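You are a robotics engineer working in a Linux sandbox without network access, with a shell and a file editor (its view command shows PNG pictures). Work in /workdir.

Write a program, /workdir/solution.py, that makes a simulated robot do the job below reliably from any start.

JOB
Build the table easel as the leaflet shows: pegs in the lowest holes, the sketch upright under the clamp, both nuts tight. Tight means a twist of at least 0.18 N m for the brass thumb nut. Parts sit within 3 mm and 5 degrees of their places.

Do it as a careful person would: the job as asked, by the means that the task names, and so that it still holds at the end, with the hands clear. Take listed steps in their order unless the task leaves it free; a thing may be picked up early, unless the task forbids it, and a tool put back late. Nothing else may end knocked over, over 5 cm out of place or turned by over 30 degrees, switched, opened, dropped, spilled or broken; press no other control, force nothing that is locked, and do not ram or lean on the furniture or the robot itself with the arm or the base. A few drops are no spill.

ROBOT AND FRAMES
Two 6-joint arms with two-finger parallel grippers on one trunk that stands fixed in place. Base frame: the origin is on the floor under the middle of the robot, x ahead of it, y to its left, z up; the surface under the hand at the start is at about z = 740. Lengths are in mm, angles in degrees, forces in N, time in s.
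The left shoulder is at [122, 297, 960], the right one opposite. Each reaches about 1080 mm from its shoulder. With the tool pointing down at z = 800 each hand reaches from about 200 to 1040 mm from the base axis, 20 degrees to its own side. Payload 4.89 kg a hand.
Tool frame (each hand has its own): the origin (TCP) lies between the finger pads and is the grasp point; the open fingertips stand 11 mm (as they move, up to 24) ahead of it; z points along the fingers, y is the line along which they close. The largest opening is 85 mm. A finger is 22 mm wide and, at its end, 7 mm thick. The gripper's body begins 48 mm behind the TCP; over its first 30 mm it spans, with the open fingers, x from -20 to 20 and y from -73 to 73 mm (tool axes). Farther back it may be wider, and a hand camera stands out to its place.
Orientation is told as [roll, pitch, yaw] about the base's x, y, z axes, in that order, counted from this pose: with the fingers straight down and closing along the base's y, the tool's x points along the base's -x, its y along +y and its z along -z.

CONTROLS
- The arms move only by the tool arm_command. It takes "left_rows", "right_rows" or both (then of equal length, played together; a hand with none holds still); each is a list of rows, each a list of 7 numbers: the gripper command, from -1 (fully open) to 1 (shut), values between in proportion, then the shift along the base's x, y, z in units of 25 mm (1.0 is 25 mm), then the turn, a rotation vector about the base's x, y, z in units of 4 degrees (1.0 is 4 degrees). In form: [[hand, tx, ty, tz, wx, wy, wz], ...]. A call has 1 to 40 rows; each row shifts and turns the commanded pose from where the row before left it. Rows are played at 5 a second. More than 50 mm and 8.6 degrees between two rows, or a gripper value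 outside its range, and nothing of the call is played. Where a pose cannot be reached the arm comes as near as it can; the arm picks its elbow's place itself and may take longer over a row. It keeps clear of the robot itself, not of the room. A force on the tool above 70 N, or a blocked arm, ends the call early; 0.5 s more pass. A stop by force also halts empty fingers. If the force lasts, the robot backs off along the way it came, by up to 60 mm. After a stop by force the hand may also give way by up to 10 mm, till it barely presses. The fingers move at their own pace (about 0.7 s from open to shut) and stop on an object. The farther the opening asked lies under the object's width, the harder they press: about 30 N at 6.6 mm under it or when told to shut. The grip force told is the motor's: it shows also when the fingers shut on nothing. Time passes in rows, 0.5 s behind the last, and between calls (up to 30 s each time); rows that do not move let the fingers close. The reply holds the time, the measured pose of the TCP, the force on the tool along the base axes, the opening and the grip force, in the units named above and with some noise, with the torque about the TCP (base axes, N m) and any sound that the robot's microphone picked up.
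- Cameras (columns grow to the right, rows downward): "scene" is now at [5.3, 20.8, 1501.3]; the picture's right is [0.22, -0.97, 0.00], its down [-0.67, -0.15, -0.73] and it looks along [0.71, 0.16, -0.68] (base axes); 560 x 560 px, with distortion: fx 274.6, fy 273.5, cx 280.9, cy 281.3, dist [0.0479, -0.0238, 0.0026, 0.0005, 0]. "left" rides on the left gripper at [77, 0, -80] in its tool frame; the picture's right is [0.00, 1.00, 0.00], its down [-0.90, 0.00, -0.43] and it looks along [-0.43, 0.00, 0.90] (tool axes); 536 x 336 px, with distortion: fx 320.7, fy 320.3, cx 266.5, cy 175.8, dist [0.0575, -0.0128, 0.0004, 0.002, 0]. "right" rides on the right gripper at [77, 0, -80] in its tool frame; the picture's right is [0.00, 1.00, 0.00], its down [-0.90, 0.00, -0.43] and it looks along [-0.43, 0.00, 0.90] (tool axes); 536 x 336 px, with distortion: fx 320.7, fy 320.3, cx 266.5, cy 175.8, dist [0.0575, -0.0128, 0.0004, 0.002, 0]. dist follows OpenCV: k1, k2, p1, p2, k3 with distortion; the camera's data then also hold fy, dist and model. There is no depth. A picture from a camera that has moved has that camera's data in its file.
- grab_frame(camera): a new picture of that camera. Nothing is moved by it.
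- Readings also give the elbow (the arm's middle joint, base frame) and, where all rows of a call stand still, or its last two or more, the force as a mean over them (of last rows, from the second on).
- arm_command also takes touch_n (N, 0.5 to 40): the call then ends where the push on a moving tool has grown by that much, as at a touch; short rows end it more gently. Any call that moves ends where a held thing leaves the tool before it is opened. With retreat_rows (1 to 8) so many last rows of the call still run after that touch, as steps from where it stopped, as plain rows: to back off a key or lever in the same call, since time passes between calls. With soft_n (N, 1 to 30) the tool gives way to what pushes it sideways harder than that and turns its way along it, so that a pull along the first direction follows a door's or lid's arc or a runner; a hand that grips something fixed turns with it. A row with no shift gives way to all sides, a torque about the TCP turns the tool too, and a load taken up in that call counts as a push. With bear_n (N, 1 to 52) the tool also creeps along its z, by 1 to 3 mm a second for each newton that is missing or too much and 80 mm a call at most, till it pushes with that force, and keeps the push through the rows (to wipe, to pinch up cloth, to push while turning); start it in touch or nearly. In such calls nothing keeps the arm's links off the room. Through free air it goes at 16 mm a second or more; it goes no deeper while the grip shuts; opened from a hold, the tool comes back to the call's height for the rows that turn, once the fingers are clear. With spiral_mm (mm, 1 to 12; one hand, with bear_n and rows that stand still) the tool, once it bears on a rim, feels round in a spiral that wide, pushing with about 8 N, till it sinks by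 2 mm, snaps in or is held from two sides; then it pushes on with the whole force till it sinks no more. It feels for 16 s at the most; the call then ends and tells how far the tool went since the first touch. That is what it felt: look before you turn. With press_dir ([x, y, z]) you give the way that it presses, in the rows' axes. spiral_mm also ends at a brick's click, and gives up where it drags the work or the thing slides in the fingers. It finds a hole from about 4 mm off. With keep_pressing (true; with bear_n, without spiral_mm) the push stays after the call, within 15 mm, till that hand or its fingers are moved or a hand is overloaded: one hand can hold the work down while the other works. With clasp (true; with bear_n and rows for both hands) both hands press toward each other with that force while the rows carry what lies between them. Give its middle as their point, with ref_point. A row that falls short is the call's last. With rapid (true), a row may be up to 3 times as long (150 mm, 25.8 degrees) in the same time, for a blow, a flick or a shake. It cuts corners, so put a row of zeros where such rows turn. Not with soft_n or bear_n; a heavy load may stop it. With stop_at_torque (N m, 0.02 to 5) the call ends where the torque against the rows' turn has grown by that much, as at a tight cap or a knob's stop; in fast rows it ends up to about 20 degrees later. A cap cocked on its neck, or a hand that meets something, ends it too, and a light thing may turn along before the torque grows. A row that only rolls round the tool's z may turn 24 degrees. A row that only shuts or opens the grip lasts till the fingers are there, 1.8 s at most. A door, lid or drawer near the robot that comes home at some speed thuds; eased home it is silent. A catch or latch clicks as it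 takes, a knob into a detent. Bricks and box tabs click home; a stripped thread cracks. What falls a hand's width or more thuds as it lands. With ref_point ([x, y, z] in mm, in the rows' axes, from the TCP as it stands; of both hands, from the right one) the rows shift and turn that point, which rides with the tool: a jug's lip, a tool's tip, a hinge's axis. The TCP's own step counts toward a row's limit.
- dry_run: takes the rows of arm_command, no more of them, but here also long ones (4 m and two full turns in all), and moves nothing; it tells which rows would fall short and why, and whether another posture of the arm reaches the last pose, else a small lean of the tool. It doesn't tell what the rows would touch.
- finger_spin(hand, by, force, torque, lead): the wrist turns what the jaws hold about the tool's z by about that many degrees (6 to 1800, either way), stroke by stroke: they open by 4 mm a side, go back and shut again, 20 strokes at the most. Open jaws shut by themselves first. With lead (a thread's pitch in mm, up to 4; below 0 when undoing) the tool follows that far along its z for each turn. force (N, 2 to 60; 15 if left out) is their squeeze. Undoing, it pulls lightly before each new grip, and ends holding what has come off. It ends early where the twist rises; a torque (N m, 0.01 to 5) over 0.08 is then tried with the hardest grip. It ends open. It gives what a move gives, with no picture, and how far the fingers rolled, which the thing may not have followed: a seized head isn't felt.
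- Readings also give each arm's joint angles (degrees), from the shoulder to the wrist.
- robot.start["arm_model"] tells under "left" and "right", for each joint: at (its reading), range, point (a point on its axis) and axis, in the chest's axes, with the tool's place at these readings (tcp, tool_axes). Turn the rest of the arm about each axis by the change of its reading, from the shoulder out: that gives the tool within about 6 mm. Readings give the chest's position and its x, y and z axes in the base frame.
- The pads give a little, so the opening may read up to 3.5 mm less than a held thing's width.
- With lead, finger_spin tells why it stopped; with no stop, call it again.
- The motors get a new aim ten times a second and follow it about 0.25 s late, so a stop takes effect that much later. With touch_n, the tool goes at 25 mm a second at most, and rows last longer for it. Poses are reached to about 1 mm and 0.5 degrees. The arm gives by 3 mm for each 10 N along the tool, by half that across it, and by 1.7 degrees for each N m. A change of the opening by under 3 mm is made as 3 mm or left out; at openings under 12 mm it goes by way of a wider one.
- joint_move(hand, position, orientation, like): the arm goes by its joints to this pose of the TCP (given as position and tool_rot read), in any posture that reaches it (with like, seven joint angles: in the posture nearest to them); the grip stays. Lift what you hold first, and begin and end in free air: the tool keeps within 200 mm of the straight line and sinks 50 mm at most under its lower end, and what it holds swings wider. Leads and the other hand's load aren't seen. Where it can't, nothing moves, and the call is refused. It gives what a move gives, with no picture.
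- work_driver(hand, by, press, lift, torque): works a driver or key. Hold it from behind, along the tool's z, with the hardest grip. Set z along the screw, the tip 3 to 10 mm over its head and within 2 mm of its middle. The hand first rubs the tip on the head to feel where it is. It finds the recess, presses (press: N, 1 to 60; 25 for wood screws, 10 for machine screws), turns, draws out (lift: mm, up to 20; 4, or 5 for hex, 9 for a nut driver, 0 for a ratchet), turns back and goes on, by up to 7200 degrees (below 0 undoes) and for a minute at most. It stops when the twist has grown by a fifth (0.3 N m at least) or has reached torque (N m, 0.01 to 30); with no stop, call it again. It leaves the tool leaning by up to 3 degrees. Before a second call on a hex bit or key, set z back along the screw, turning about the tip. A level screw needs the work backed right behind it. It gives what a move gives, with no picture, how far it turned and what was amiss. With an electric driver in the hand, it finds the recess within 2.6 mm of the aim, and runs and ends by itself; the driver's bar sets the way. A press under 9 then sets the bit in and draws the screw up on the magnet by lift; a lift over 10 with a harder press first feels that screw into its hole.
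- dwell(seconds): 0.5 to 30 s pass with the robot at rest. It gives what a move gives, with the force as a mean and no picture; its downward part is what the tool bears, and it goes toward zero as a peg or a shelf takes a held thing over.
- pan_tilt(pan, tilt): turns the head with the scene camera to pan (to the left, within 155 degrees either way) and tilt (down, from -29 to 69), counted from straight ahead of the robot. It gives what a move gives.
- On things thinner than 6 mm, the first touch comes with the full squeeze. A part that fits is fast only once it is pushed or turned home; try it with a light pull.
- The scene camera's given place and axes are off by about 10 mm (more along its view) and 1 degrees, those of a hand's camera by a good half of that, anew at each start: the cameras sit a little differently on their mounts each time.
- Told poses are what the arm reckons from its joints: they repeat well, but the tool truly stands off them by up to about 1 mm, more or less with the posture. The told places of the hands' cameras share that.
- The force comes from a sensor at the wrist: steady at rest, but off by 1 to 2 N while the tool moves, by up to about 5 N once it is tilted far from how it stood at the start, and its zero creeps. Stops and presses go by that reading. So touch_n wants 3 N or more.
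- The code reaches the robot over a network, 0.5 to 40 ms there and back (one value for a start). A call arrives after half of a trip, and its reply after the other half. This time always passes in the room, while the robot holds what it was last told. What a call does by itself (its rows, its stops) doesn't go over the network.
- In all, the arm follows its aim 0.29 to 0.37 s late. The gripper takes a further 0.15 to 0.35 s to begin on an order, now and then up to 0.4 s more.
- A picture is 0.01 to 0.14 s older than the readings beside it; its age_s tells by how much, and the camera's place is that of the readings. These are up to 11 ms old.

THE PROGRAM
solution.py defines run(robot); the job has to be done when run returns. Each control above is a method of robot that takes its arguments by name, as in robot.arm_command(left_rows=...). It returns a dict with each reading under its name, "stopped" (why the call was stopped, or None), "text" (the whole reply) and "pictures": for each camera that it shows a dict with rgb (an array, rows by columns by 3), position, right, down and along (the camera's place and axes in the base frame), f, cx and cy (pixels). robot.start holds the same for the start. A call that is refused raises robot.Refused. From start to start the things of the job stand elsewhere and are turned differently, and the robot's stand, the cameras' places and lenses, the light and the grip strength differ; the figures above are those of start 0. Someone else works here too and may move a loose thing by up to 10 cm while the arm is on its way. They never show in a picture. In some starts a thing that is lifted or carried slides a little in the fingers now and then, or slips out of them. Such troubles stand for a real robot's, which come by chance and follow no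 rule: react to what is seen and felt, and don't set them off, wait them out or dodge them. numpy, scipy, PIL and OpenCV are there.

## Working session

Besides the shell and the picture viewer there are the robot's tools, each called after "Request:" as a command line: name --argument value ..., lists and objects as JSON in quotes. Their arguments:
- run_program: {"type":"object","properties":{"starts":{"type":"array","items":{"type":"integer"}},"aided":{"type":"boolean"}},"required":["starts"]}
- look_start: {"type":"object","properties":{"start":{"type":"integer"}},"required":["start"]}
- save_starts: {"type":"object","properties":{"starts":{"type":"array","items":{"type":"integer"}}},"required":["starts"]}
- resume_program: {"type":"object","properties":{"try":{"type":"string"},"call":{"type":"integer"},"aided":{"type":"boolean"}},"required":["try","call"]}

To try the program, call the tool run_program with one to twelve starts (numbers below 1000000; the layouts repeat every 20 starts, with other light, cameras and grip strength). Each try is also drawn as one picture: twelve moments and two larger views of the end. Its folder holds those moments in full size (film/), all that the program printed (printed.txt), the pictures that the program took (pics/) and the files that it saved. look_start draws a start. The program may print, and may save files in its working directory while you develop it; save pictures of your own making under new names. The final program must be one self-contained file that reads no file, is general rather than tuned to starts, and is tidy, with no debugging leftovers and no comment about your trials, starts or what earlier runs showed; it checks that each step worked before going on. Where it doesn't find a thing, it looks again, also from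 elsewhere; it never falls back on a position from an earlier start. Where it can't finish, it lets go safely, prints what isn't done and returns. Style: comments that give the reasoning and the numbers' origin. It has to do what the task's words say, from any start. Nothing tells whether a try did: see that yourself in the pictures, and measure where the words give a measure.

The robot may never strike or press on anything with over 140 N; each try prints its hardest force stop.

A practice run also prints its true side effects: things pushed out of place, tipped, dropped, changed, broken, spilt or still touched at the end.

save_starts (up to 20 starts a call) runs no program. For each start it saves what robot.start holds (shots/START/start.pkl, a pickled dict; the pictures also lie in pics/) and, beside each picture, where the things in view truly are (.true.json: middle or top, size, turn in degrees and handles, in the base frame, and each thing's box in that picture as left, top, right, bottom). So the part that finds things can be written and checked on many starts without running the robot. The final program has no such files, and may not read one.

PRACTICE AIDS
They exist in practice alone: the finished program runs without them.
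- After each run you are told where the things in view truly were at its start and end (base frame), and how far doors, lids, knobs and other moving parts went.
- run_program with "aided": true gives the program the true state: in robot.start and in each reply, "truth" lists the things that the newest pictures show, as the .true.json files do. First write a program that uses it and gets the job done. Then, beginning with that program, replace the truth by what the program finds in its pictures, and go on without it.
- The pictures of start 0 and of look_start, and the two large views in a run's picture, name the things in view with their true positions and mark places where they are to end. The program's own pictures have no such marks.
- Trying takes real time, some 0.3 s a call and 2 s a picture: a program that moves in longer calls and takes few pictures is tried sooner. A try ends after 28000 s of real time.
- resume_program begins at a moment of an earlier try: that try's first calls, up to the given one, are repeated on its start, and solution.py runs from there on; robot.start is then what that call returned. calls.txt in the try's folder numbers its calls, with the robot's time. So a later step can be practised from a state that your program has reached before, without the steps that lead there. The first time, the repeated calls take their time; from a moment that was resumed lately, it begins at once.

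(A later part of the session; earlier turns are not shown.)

```bash
cd /workdir/dev && cat p6_room.py p7_sight.py
```

```text
# ---------------------------------------------------------------------------
# What stands where, and ways for an arm between those things.
# ---------------------------------------------------------------------------
class Thing:
    def __init__(self, kind, pose, shape=None):
        self.kind, self.pose = kind, pose
        self.shape = shape or SHAPES[kind]
        self.held = None        # its pose in the tool frame while it is carried
        self.place = None       # its pose in the base's frame once it is built in

    def solids(self):
        return placed(self.shape, self.pose)

    def hull(self):
        """Points on its solids' edges, in its own frame, at most 15 mm apart."""
        points = []
        for pose, half in self.shape.solids:
            grid = [np.linspace(-h, h, 2 + int(h / 7.5)) for h in half]
            cloud = np.array(list(itertools.product(*grid)))
            points.append(apply(pose, cloud[(np.abs(cloud) > half - 1e-6).sum(1) >= 2]))
        return np.vstack(points)

    def outline(self):
        return np.vstack([corners(*solid) for solid in self.solids()])

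    def middle(self):
        return (self.outline().min(0) + self.outline().max(0)) / 2

    def footprint(self, border=0):
        centre, size, angle = cv2.minAreaRect(self.outline()[:, :2].astype(np.float32))
        return centre, (size[0] + 2 * border, size[1] + 2 * border), angle


class Obstacles:
    """Boxes, balls and the table top, for measuring how near an arm comes to them."""

    def __init__(self, solids, balls, table):
        solids = solids + [(shift(0, 0, table - 100), np.array([2000.0, 2000.0, 100.0]))]
        back = np.array([inv(pose) for pose, _ in solids])
        self.axes, self.origins = back[:, :3, :3].reshape(-1, 3).T, back[:, :3, 3].ravel()
        self.half = np.ravel([half for _, half in solids])
        self.balls = np.reshape(balls, (-1, 4))

    def gaps(self, balls):
        out = (np.abs(balls[:, :3] @ self.axes + self.origins) - self.half).reshape(len(balls), -1, 3)
        to_boxes = np.sqrt((np.maximum(out, 0) ** 2).sum(2).min(1))
        to_balls = (cdist(balls[:, :3], self.balls[:, :3]) - self.balls[:, 3]).min(1, initial=np.inf)
        return np.minimum(to_boxes, to_balls) - balls[:, 3]


class Room:
    def __init__(self, robot):
        self.arms = [Arm(robot, "left"), Arm(robot, "right")]
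        self.table = 740.0      # as the task tells it, until the cameras have measured it
        self.top = None         # the table top's outline
        self.things = []

    def other(self, arm):
        return self.arms[arm is self.arms[0]]

    def solids(self, but=()):
        """The boxes of all things; those in a hand are first moved to where it is now."""
        for arm in self.arms:
            if arm.load:
                arm.load.pose = arm.pose @ arm.load.held
        return [s for t in self.things if t not in but for s in t.solids()]

    def obstacles(self, arm, but=(), other_at=None):
        """All that is in an arm's way, with the other arm where it is, or at the given poses."""
        other, balls = self.other(arm), []
        for pose in other_at or [other.pose]:
            posture = other.posture(pose)
            if posture:     # with 6 mm for the doubt in the arms' model
                balls += [b + [0, 0, 0, 6] for b in other.balls(pose, other.width, posture[1]) if b[3] > 7.5]
        return Obstacles(self.solids([arm.load, *but]), balls, self.table)

    def room_along(self, arm, poses, obstacles, width=None, load=None, close=False, enough=-np.inf):
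        """The least clearance along the poses; -inf where the arm cannot follow them.
        load: points that ride along, in the tool frame. close: the fingertips are meant to
        come near and their place is well known, so their clearance counts four times."""
        least, last = np.inf, None
        for T in poses:
            posture = arm.posture(T)
            if posture is None or arm.slack(posture[0]) < 3:
                return -np.inf
            if last is not None and np.abs(posture[0] - last).max() > 60:     # across a joint's stop
                return -np.inf
            last = posture[0]
            balls = arm.balls(T, max(arm.width, arm.opening) if width is None else width, posture[1])
            if load is not None:
                balls = np.vstack([balls, np.c_[apply(T, load), np.zeros(len(load))]])
            least = min(least, (obstacles.gaps(balls) * np.where(close & (balls[:, 3] < 9), 4, 1)).min())
            if least < enough:
                break
        return least

    def route(self, arm, goal, but=(), start=None):
        """Poses that lead to the goal clear of everything: straight if that is free, else
        lifted, else by way of the open air in front of the arm's shoulder."""
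        start = arm.aim if start is None else start
        obstacles = self.obstacles(arm, but)
        load = None if arm.load is None else apply(arm.load.held, arm.load.hull())
        ends = [self.room_along(arm, [T], obstacles, load=load) for T in (start, goal)]
        if ends[1] <= 0:
            return None

        def raised(T):
            return [T, T @ shift(0, 0, -70)] + [moved(T, (0, 0, dz)) for dz in (60, 130, 210, 300) if T[2, 3] + dz < self.table + 520]

        hubs = [None]
        for x, y, z in ((520, 250, 400), (520, 0, 420), (480, 380, 250), (650, 250, 480), (400, 200, 300)):
            for T in (start, goal, DOWN):
                hubs.append(T.copy())
                hubs[-1][:3, 3] = x, arm.sign * y, self.table + z
        ways = [[T for T in (start, a, hub, b, goal) if T is not None]
                for a in raised(start) for b in raised(goal) for hub in hubs]
        ways.sort(key=lambda w: np.linalg.norm(np.diff([T[:3, 3] for T in w], axis=0), axis=1).sum() + 150 * len(w))
        legs = {}

        def leg(A, B, margin):
            """25 mm is kept in the open; next to an end, nearly what the end itself has."""
            for T, room in zip((start, goal), ends):
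                if np.allclose(A, T) or np.allclose(B, T):
                    margin = min(margin, room - 2)
            key = A.tobytes(), B.tobytes(), margin
            if key not in legs:
                legs[key] = [] if np.allclose(A, B) else None
                for spin in (0, 1, -1) if legs[key] is None else ():
                    poses = between(A, B, 20, 6, spin)
                    if self.room_along(arm, [A] + poses, obstacles, load=load, enough=margin) >= margin:
                        legs[key] = between(A, B, 40, 8, spin)
                        break
            return legs[key]

        for margin in (25, 10):
            for way in ways:
                poses = []
                for A, B in zip(way, way[1:]):
                    part = leg(A, B, margin)
                    if part is None:
                        break
                    poses += part + part[-1:]       # a row's rest keeps the corner from being cut
                else:
                    return poses or [goal]
        return None

    def guard_allows(self, arm, poses, busy):
        """Whether the robot's own guard, which keeps the arms wider apart than their shapes
        need, lets one arm go through the poses and then the other through the busy ones."""
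        other = self.other(arm)
        poses = [moved(poses[0], (0, 150 * arm.sign, 150))] + poses
        reply = arm.robot.dry_run(**{arm.side + "_rows": arm.rows(poses + poses[-1:] * len(busy)),
                                     other.side + "_rows": other.rows([other.aim] * len(poses) + busy)})
        log("  guard", reply["text"][:150])  #DEV
        return not any(key.endswith("would fall short") for key in reply)

    def travel(self, arm, goal, but=()):
        poses = self.route(arm, goal, but)
        if poses is None:
            raise Trouble("no free way for the %s arm" % arm.side)
        stopped = arm.play(poses)
        if stopped:
            raise Trouble("the %s arm stopped on its way: %s" % (arm.side, stopped))
        # A stop or a press leaves the robot's own aim unknown by some mm. In free air the
        # pose shows it again, to the 1 mm and 0.5 degrees within which poses are reached.
        off, askew = gap(arm.aim, arm.pose)
        log("  arrived", off, askew)  #DEV
        if off > 1.2 or askew > 0.5:
            arm.aim = arm.pose


# ---------------------------------------------------------------------------
# Finding things: by colour in a plan of the table, then exactly by their edges.
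# ---------------------------------------------------------------------------
TEAL, GREY, WOOD, DARK, BRASS, UNKNOWN = range(6)
# How far a resting thing's pose may be off, in mm and degrees. From afar, its height is better
# taken from what it lies on; close up, the arm's own error of up to 1 mm shows in it.
FROM_AFAR = (10, 10, 1e-3, 1e-3, 1e-3, 5)
CLOSE_UP = (10, 10, 0.7, 1e-3, 1e-3, 5)

# Kind: colour, the heights it may lie at, and the ways it can rest. The first of each is
# how the kit is laid out; the others count once the thing has fallen or is missed.
# Big things come first, as what they cover is left out of the search for the next.
LOOKS = {
    "base": (WOOD, [0], [shift()]),
    "leaflet": (GREY, [0], [shift()]),
    "canvas": (GREY, [8, 0], [shift(), rx(90), rx(-90)]),
    "block": (DARK, [0], [shift()]),
    "ledge": (WOOD, [0], [shift(), rx(173), rx(90), rx(-90)]),
    "clamp": (WOOD, [0], [shift(), FLIP, rx(90), rx(-90)]),
    "upright": (WOOD, [0], [ry(90) @ rz(90), ry(90)]),
    "rail": (WOOD, [0], [shift(), rx(90)]),
    "cup": (GREY, [0], [shift(), FLIP, ry(90)]),
    "nut": (BRASS, [20, 0], [shift(), FLIP]),
    "washer": (BRASS, [28, 19, 0], [shift()]),
    "peg": (DARK, [0, PLATE], [shift(), ry(90)]),
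}


def colours(view):
    """Each pixel's colour class. Against the table top, the first two tints are about
    (0.32, 0) for white and steel, (0.52, -0.33) for beech, (0.56, -0.22) for walnut and
    (0.58, -0.8) for brass; beech is lighter than the table and walnut darker."""
    red, blue, light = np.moveaxis(view.tints() - view.arm.teal, 2, 0)
    bare = np.hypot(red, blue) < 0.1
    light = light - (np.median(light[bare]) if bare.mean() > 0.03 else 0)     # the exposure follows the view
    # Where red is overexposed, the other two tints have to tell what is not table.
    red = np.where((view.rgb[..., 0] > 250) & ((blue < -0.15) | (light > 0.25)), np.maximum(red, 0.4), red)
    warm = (red > 0.2) & (blue < -0.22 * red)
    return np.select([view.blind, warm & (blue < -0.55), warm & (light > -0.15), warm, red > 0.18],
                     [UNKNOWN, BRASS, WOOD, DARK, GREY], TEAL).astype(np.uint8)


def share(traces):
    """The share of the edge points that have a step within a pixel."""
    return sum(t.worth[np.abs(t.miss) < 1].sum() for t in traces) / (sum(t.worth.sum() for t in traces) + 3)


def fit(views, things, pivot, sigma, screens=(), reaches=(8, 4, 2.5)):
    """The move, along and about the pivot's axes, that lays the things on their edges
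    together, and the share of the edges that are then met."""
    def move(x):
        return pivot @ twist(x) @ inv(pivot)

    pairs = list(itertools.product(views, things))
    x, traces = adjust([(v, t.shape, [*screens, *(s for o in things if o is not t for s in o.solids())]) for v, t in pairs],
                       lambda x: [inv(v.pose) @ move(x) @ t.pose for v, t in pairs], sigma, reaches)
    return move(x), share(traces)


def sketch_seen(views, pose):
    """From -1 to 1: whether the canvas's front shows the yellow lemons over the blue band.
    Its edges look the same from all sides, so this tells its front and its top."""
    votes = []
    for view in views:
        if unit(apply(inv(pose), view.pose[:3, 3]))[1] < -0.2:
            blue = view.tints()[..., 1] - view.arm.teal[1]
            for xs, z, low, high in (((-35, -20, 15, 30), 52, -9, -0.4), ((-80, -70, 70, 80), 9, 0.15, 9)):
                uv = view.project(apply(pose, [(x, -8, z) for x in xs]))
                votes += [low < blue[int(v), int(u)] < high for u, v in uv[view.shows(uv)]]
    return (2 * sum(votes) - len(votes)) / (len(votes) + 2)


def figure(kind, rest):
    """A resting thing from above: its pose under the middle of its biggest solid's top,
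    and that top's length, width and height."""
    if kind == "leaflet":       # it slopes, so only the strip along its foot is at one height
        return shift(0, -20, 0), 425, 40, 10
    solids = placed(SHAPES[kind], rest)
    floor = min(corners(*s)[:, 2].min() for s in solids)
    points = corners(*max(solids, key=lambda s: round(np.prod(s[1]))))
    length, width = np.ptp(points[:, :2], axis=0)
    if kind in ROUND and abs(rest[2, 2]) > 0.9:     # from the inscribed square to one of equal area
        length = width = 1.26 * width
    return moved(rest, [*-points[:, :2].mean(0), -floor]), length, width, points[:, 2].max() - floor


class Plan:
    """The table from above, pieced together from several views."""
    CELL = 2.0
    XS, YS = np.arange(300, 1260, CELL), np.arange(-760, 840, CELL)

    def __init__(self, views, table):
        self.views, self.table = views, table
        self.labels = [colours(v) for v in views]
        # The table top is the hull of the biggest teal patch; all beside it is left out.
        patches, n = ndimage.label(ndimage.binary_opening(self.layer({TEAL: 1}, 0) > 0.5, iterations=3))
        if not n:
            raise Trouble("the table is not in view")
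        cells = np.argwhere(patches == 1 + np.bincount(patches.ravel())[1:].argmax())
        self.top = cv2.convexHull(cells.astype(np.int32))[:, 0] * self.CELL + [self.XS[0], self.YS[0]]
        for view, label in zip(views, self.labels):
            hits = view.at_height(np.indices(label.shape[::-1]).T, table)
            label[(inset(self.top, hits[:, :2]) < 0).reshape(label.shape)] = UNKNOWN

    def layer(self, worth, height):
        """For each cell at that height, the mean worth of the colours that the views show."""
        worth = np.array([worth.get(colour, 0) for colour in range(UNKNOWN + 1)], np.float32)
        coarse = [axis.reshape(-1, 8).mean(1) for axis in (self.XS, self.YS)]
        grid = np.stack(np.meshgrid(*coarse, self.table + height, indexing="ij"), -1).reshape(-1, 3)
        votes, seen = 0.0, 0.0
        for view, label in zip(self.views, self.labels):
            uv = view.project(grid).astype(np.float32).reshape(len(coarse[0]), -1, 2)
            cells = cv2.remap(label, cv2.resize(uv, (len(self.YS), len(self.XS))), None, cv2.INTER_NEAREST,
                              borderValue=UNKNOWN)
            votes, seen = votes + worth[cells], seen + (cells != UNKNOWN)
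        return (votes / (seen + 0.2)).astype(np.float32)

    def search(self, colour, length, width, height):
        """Up to four places where a patch of that colour and size stands out from a 6 mm band
        round it, each with a score that is 1 for a full patch on the bare table."""
        layer = self.layer({TEAL: -0.5, DARK: -0.5 * (colour == BRASS), colour: 0.5}, height)
        space = min(2 + 0.1 * width, 8)
        sizes = [tuple(int((s + 2 * g) / self.CELL) | 1 for s in (width, length)) for g in (0, space, space + 6)]
        areas = np.prod(sizes, axis=1).astype(np.float32)
        side = int(np.hypot(*layer.shape))
        peaks = []
        for yaw in np.arange(0, 180, 4) if length > 1.3 * width else [0]:
            M = cv2.getRotationMatrix2D((layer.shape[1] / 2, layer.shape[0] / 2), -yaw, 1)
            M[:, 2] += (side - np.array(layer.shape[::-1])) / 2
            turned = cv2.warpAffine(layer, M, (side, side))
            inner, middle, outer = (cv2.boxFilter(turned, -1, s, normalize=False) for s in sizes)
            scores = inner / areas[0] - (outer - middle) / (areas[2] - areas[1])
            for _ in range(4):
                _, score, _, at = cv2.minMaxLoc(scores)
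                cv2.circle(scores, at, sizes[1][0], -1, -1)
                j, i = cv2.invertAffineTransform(M) @ [*at, 1]
                peaks.append((score, shift(self.XS[0] + i * self.CELL, self.YS[0] + j * self.CELL, self.table) @ rz(yaw)))
        peaks.sort(key=lambda peak: -peak[0])
        kept = []
        for score, place in peaks:
            if score > max(0.12, 0.75 * peaks[0][0]) and all(gap(place, other)[0] > 0.5 * length for _, other in kept):
                kept.append((score, place))
        return kept[:4]

    def candidates(self, kind, anywhere):
        """Likely poses of a thing: the patch's score and place, and the pose under it."""
        colour, heights, rests = LOOKS[kind]
        for lift, rest in itertools.product(*([heights, rests] if anywhere else [heights[:1], rests[:1]])):
            under, length, width, height = figure(kind, rest)
            for score, place in self.search(colour, length, width, lift + height):
                for yaw in (0, 180) if length > 1.3 * width else [0]:
                    yield score, place @ rz(yaw) @ shift(0, 0, lift), under

    def find(self, kind, screens, anywhere=False):
        """The best candidate's merit, from 0 to 1, and its pose."""
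        best = 0, None
        for score, place, under in self.candidates(kind, anywhere):
            move, edges = fit(self.views, [Thing(kind, place @ under)], place, FROM_AFAR, screens)
            pose = move @ place @ under
            merit = np.sqrt(score * edges) + (0.2 * sketch_seen(self.views, pose) if kind == "canvas" else 0)
            best = max(best, (merit, pose), key=lambda found: found[0])
        return best

    def brass(self, pose):
        """How much of a 12 mm square, 6 mm over the pose, shows brass."""
        i, j = ((pose[:2, 3] - [self.XS[0], self.YS[0]]) / self.CELL).astype(int)
        return self.layer({BRASS: 1}, pose[2, 3] + 6 - self.table)[i - 3:i + 4, j - 3:j + 4].mean()

    def strike_out(self, thing):
        """Leave out of further searches what a found thing accounts for."""
        for view, label in zip(self.views, self.labels):
            own = True if thing.kind in ("leaflet", "canvas", "holder", "cup") else label == LOOKS[thing.kind][0]
            label[view.covered(thing.solids(), 3) & own] = UNKNOWN


def inset(polygon, points):
    """How far each point lies inside a convex polygon that runs anticlockwise."""
    inward = unit(np.roll(polygon, -1, 0) - polygon)[:, ::-1] * [-1, 1]
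    return (points @ inward.T - (polygon * inward).sum(1)).min(1)


def calibrate(arm, views, base, screens=()):
    """Measure the camera's mount and the base's pose together from views of the base, and
    in a second round also from the finger pads, which tie the camera to the TCP. Each view
    may be off by the arm's own error: 0.5 mm and 0.1 degrees. Returns the base's pose and
    the share of its edges that were met."""
    for reaches in ((20, 14, 8, 4, 2.5), (5, 2.5, 2.5)):
        pads = [copy.copy(v) for v in views if len(reaches) == 3]
        for view in pads:
            view.blind = np.zeros_like(view.blind)

        def base_at(x):
            return base @ shift(*x[6:9]) @ rz(x[9])

        def poses(x):
            camera = arm.mount @ twist(x[:6])
            return [inv(v.tool @ twist(slip) @ camera) @ base_at(x)
                    for v, slip in zip(views, x[10:].reshape(-1, 6))] + [inv(camera)] * len(pads)

        sightings = [(v, SHAPES["base"], screens) for v in views]
        sightings += [(v, pad_shape(v.width), ()) for v in pads]
        sigma = [5, 5, 8, 0.8, 0.8, 0.8, 10, 10, 1.5, 3] + [0.5, 0.5, 0.5, 0.1, 0.1, 0.1] * len(views)
        x, traces = adjust(sightings, poses, sigma, reaches)
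        base, arm.mount = base_at(x), arm.mount @ twist(x[:6])
        for view in views:
            view.hang()
    return base, share(traces[:len(views)])
```

```bash
cd /workdir/dev && cat p8_hands.py
```

```text
# ---------------------------------------------------------------------------
# Taking things and setting them down.
# ---------------------------------------------------------------------------
HOVER = 55.0        # the hand stops this high over a grip, where its camera sees the thing
ENOUGH, AMPLE = 4.0, 14.0       # clearances: the least that is taken, and the most that counts


class Grip:
    """The tool's pose in a thing's frame.

    The fingers come down the floor's z and close along its y; their lowest corner ends at
    its origin. lean tips the hand about the closing line, above 0 with the camera up. cant
    tips it sideways, which gains 4 mm of reach a degree; the thing then rights itself
    between the pads. cost says how much less the grip is liked, in mm of clearance.
    """

    def __init__(self, floor, width, lean, cant, cost):
        lean_lift, cant_lift = np.abs(np.sin(np.radians([lean, cant]))) * [11, width / 2 + 12]
        tips = floor @ shift(0, 0, lean_lift + cant_lift)
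        hand = DOWN @ ry(lean) @ shift(0, 0, -tip_reach(width))
        self.tool, self.entry = tips @ hand, tips @ rx(cant) @ hand
        self.width, self.cost = width, cost
        self.builds = cost < 10     # the dearer ones only serve to bring a thing nearer
        self.skims = 0 < floor[2, 3] < 1.4 and floor[2, 2] > 0.9    # it goes on down until it touches


def all_round(step):
    return [rz(a) for a in range(0, 360, step)]


@functools.lru_cache(maxsize=None)
def grips(kind):
    """The fingertips stay 1.5 mm over what a thing lies on."""
    def plain(floor, width, cost=0, cants=(0, -8, 8)):
        return [(floor @ way, width, lean, cant, cost + abs(lean) / 8 + abs(cant) / 2)
                for way in all_round(180) for lean in (0, -18, 18, -35, 35) for cant in cants]

    def along_post(z, half):
        return shift(0, half - 1.5, z) @ rx(90) @ rz(90)

    table = {
        "base": plain(SOCKETS @ shift(0, 0, -29), 38, cants=[0]),
        # The hand leans towards the stud, so that it is above the foot when the upright
        # stands, and the camera sees the foot. The less it leans, the lower it must hold.
        "upright": [(rz(a) @ along_post(z, half), width, lean, 0, cost)
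                    for a, half, width in ((0, 8, 22), (90, 11, 16))
                    for z, lean, cost in ((96, 52, 0), (82, 40, 1), (70, 28, 3))]
        + plain(along_post(120, 8), 22, 10) + plain(rz(90) @ along_post(120, 11), 16, 10),
        # Leaning, the hand is above the peg's axis at the hole, with the camera looking down on it.
        # The grips in the last line take one that lies.
        "peg": [(shift(6, 0, 23), 13.8, -22, 0, 0), (shift(5, 0, 22), 13.8, -40, 0, 3),
                (shift(0, 0, 24), 13.8, 0, 0, 10), (shift(-5, 0, 22), 13.8, 40, 0, 10)]
        + [(shift(5.85, 0, z) @ ry(-90), 13.8, lean, 0, cost) for z, lean, cost in ((29, 50, 4), (32, 0, 10), (32, 25, 10))],
        # The hand cannot pass between the uprights, so it holds the ledge outside them.
        "ledge": [(shift(86 * side, -9, 1.5) @ rz(90 - 90 * side * np.sign(lean)), 50, lean, 0, cost)
                  for side in (-1, 1) for lean, cost in ((48, 0), (58, 2), (-38, 4))] + plain(shift(0, -9, 1.5), 50, 10),
        "canvas": plain(shift(0, 0, CANVAS[2] - 35), CANVAS[1], cants=[0]),
        "clamp": plain(shift(0, -9, -3.5), 50),
        "rail": plain(shift(0, 0, 1.5), 24),
        # The fingers pass the washer on both sides of its ridge. Leaning, the pads take it
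        # near their lower corners. On a flat top they have to skim it.
        "washer": [(shift(0, 0, -3), 21, 0, 0, 0), (shift(-5, 0, -4), 21, 22, 0, 2), (shift(5, 0, -4), 21, -22, 0, 3),
                   (shift(0, 0, 1.3), 21, 0, 0, 9)],
        "nut": [(shift(0, 0, 2), 26.5, 0, 0, 0), (shift(0, 0, 2), 26.5, 25, 0, 10)],
        "cup": [(shift(0, 0, 16), 47, lean, 0, abs(lean) / 3) for lean in (0, -15, 15)],
    }
    return [Grip(way @ floor, *rest) for floor, *rest in table[kind] for way in likenesses(kind)]


def likenesses(kind):
    """The turns after which a thing is as before."""
    return all_round(15 if kind == "washer" else 30 if kind in ROUND else 180 if kind in ("upright", "rail") else 360)


Hold = collections.namedtuple("Hold", "merit arm grip opening place source", defaults=[None] * 3)


class Hands(Room):
    def park(self, arm):
        if gap(arm.aim, arm.rest)[0] > 20:
            self.travel(arm, arm.rest)

    def loose(self, kind=None):
        return [t for t in self.things if t.place is None and t.kind in ([kind] if kind else MOVABLE)]

    def holds(self, thing, pose, among=None, but=()):
        """The ways to take a thing that rests at the pose, or to set it down there, best
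        first; among: only these ways. Wide fingers forgive more, narrow ones fit in gaps."""
        found = []
        for arm in self.arms:
            obstacles = self.obstacles(arm, [thing, *but], [self.other(arm).rest])
            choice = [Hold(-g.cost, arm, g) for g in grips(thing.kind)] if among is None else among
            for hold in (h for h in choice if h.arm is arm):
                poses = [moved(pose @ hold.grip.entry, (0, 0, dz)) for dz in (0, 25, HOVER)]
                if poses[0][2, 2] > -0.4 or self.room_along(arm, poses[:1], obstacles, hold.grip.width, close=True) < ENOUGH:
                    continue
                options = []
                for spare, cost in ((22, 0), (14, 2), (9, 5)):
                    width = hold.grip.width + spare
                    room = self.room_along(arm, poses, obstacles, width, close=True, enough=ENOUGH)
                    if room >= ENOUGH:
                        options.append((min(room, AMPLE) - cost + self.ease(arm, poses[2]), width))
                    if room == -np.inf or room >= AMPLE:
                        break
                if options:
                    merit, width = max(options)
                    found.append(hold._replace(merit=hold.merit + merit - AMPLE, opening=min(width, hold.opening or 85)))
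        return sorted(found, key=lambda hold: -hold.merit)

    @staticmethod
    def ease(arm, T):
        """0 for a pose well inside the joints' ranges and on the arm's own side, else less."""
        return min(arm.slack(arm.posture(T)[0]) - 30, 0) / 6 + min(arm.sign * T[1, 3], 0) / 100

    def free_spots(self, thing, keep_off=()):
        """Poses in which the thing could rest as it does now, with 25 mm of bare table round
        it; those in easy reach and near to it come first."""
        here = thing.middle()
        lowered = moved(thing.pose, (-here[0], -here[1], self.table - thing.outline()[:, 2].min()))
        taken = [t.footprint() for t in self.things if t is not thing] + list(keep_off)
        grid = sorted(itertools.product(range(420, 860, 30), range(-540, 570, 30)),
                      key=lambda p: abs(p[0] - 600) + 0.3 * abs(abs(p[1]) - 250) + 0.3 * np.hypot(*(p - here[:2])))
        for (x, y), yaw in itertools.product(grid, (0, 180, 90, -90, 45, -45, 135, -135)):
            trial = Thing(thing.kind, shift(x, y) @ rz(yaw) @ lowered)
            patch = trial.footprint(25)
            if inset(self.top, cv2.boxPoints(patch)).min() > 10 and not any(overlap(patch, t) for t in taken):
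                yield trial.pose

    def shift_to(self, thing, spots, wanted=None):
        """Move a thing to the first of the spots that a hand can take it to, and where
        wanted(pose) holds."""
        first = self.holds(thing, thing.pose)
        for spot in itertools.islice(spots if first else (), 400):
            holds = self.holds(thing, spot, first)
            if holds and (wanted is None or wanted(spot)):
                self.take(thing, holds[0])
                if not self.set_down(holds[0].arm, spot):
                    raise Trouble("the %s met something on the way down" % thing.kind)
                return True
        return False

    def sight(self, arm, thing):
        """Find a resting thing exactly in a new picture."""
        view = arm.look()
        move, edges = fit([view], [thing], shift(*thing.middle()), CLOSE_UP, self.solids([thing]), (14, 8, 4, 2.5))
        log("sight", thing.kind, untwist(inv(shift(*thing.middle())) @ move @ shift(*thing.middle())), edges)  #DEV
        shot("sight_" + thing.kind, view, [Thing(thing.kind, move @ thing.pose)], self.solids([thing]))  #DEV
        if edges < 0.5:
            raise Trouble("the %s is not where it was" % thing.kind)
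        thing.pose = move @ thing.pose

    def take(self, thing, hold):
        arm, grip = hold.arm, hold.grip
        log("take", thing.kind, arm.side, "merit %.1f cost %.1f opening %d" % (hold.merit, grip.cost, hold.opening))  #DEV
        self.park(self.other(arm))
        arm.opening = hold.opening
        self.travel(arm, moved(thing.pose @ grip.entry, (0, 0, HOVER)))
        self.sight(arm, thing)
        target = thing.pose @ grip.entry
        arm.way_out = moved(target, (0, 0, HOVER))
        arm.play(between(arm.aim, moved(target, (0, 0, HOVER - 5))) + between(arm.way_out, target, 5)[1:], touch_n=5)
        if grip.skims and not arm.reply["stopped"]:
            arm.line(moved(target, (0, 0, -5)), 0.5, touch_n=3)
        log("  down", untwist(inv(target) @ arm.pose), arm.force, arm.reply["stopped"], extra(arm))  #DEV
        off = untwist(inv(target) @ arm.pose)
        if np.linalg.norm(off[:3]) > 3.5 + grip.skims:
            raise Trouble("the fingers met something on the way down to the " + thing.kind)
        arm.jaws(0)
        log("  shut", untwist(inv(target) @ arm.pose), arm.width, arm.squeeze, arm.force)  #DEV
        if not -3.5 < arm.width - grip.width < 2:
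            arm.jaws(hold.opening)
            raise Trouble("the fingers did not close on the " + thing.kind)
        # The pads centre and square the thing; only a miss in their own plane remains.
        arm.gripped = thing.held = inv(grip.tool @ twist(off * [1, 0, 1, 0, 1, 0]))
        arm.load, arm.hold = thing, hold._replace(source=thing.pose)
        if arm.line(arm.way_out, 12):
            raise Trouble("the %s did not come up" % thing.kind)
        arm.way_out = None

    def in_hand(self, arm, view):
        """Measure how the load lies between the pads, and return the share of its edges met.
        The camera sees the pads' plane edge-on, so it tells the load's tilt to 2 degrees only
        and its depth to 1.5 mm. The grip tells more, as the load rested level at a known
        height, unless the picture shows that it has slid."""
        thing = arm.load
        if arm.width < arm.hold.grip.width - 3.5:
            arm.lost = True
            raise Trouble("the %s has slipped out of the fingers" % thing.kind)
        screens = self.solids([thing])
        up = (arm.gripped @ inv(arm.hold.source))[:3, 2]
        pads = arm.pose @ shift(0, 0, 12) @ ry(np.degrees(np.arctan2(up[0], up[2])))
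        gripped = arm.pose @ arm.gripped

        def trial(sigma, x=0, z=0, tilt=0):
            pose = pads @ shift(x, 0, z) @ ry(tilt) @ inv(pads) @ gripped
            move, edges = fit([view], [Thing(thing.kind, pose)], pads, sigma, screens, (12, 6, 3, 2.5))
            return edges, move @ pose

        def likelihood(found):
            """A long slide needs more proof than a short one, and one against gravity most."""
            slide = apply(found[1] @ inv(gripped), pads[:3, 3]) - pads[:3, 3]
            return found[0] - 0.005 * np.linalg.norm(slide) - 0.02 * max(min(slide[2], slide @ pads[:3, 2]), 0)

        edges, pose = trial((1.5, 0.3, 0.25, 0.1, 0.08, 0.2))
        log("  in hand", untwist(inv(pads) @ pose @ inv(gripped) @ pads), edges)  #DEV
        if edges < 0.8:
            # A peg is too short to show its tilt, and its hole forgives none that is misjudged.
            tilts = (0,) if thing.kind == "peg" else (0, -8, 8)
            starts = [(x, 0, 0) for x in (-12, -6, 6, 12)] + list(itertools.product([0], (-18, -12, -6, 0, 6), tilts))
            slid = max((trial((3, 0.3, 3, 0.2, 1 + max(tilts) / 3, 0.2), *start) for start in starts), key=likelihood)
            log("  loose", untwist(inv(pads) @ slid[1] @ inv(gripped) @ pads)[[0, 2, 4]], slid[0], likelihood(slid))  #DEV
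            if likelihood(slid) > max(edges + 0.12, 0.42):
                log("  SLID")  #DEV
                edges, pose = slid
                arm.gripped = inv(arm.pose) @ pose
        thing.held = inv(arm.pose) @ pose
        return edges

    def let_go(self, arm, way_out, spare=12):
        arm.jaws(arm.hold.grip.width + spare)
        self.solids()
        arm.load.held = None
        arm.load, arm.way_out = None, way_out
        arm.back_out()

    def set_down(self, arm, spot, doubt=False):
        """Lower the load until it touches; returns False, with the load still held, if that
        is too high. Where it is in doubt or not seen, it may hang up to 25 mm lower."""
        thing = arm.load
        self.travel(arm, moved(spot @ inv(thing.held), (0, 0, HOVER - 15)))
        early = 25 if self.in_hand(arm, arm.look()) < 0.3 or doubt else 6
        heights = [*range(32, early, -4), *range(early, -7, -1)]
        target = spot @ inv(thing.held)
        arm.way_out = moved(target, (0, 0, HOVER))
        arm.play(between(arm.aim, moved(target, (0, 0, 36)), 8) + [moved(target, (0, 0, dz)) for dz in heights], touch_n=4)
        log("  set down", arm.pose[:3, 3] - target[:3, 3], arm.force, arm.reply["stopped"])  #DEV
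        if arm.pose[2, 3] > target[2, 3] + early:
            arm.back_out()
            return False
        self.let_go(arm, arm.way_out)
        thing.pose = spot
        return True


def overlap(a, b):
    return cv2.rotatedRectangleIntersection(a, b)[0] > 0
```

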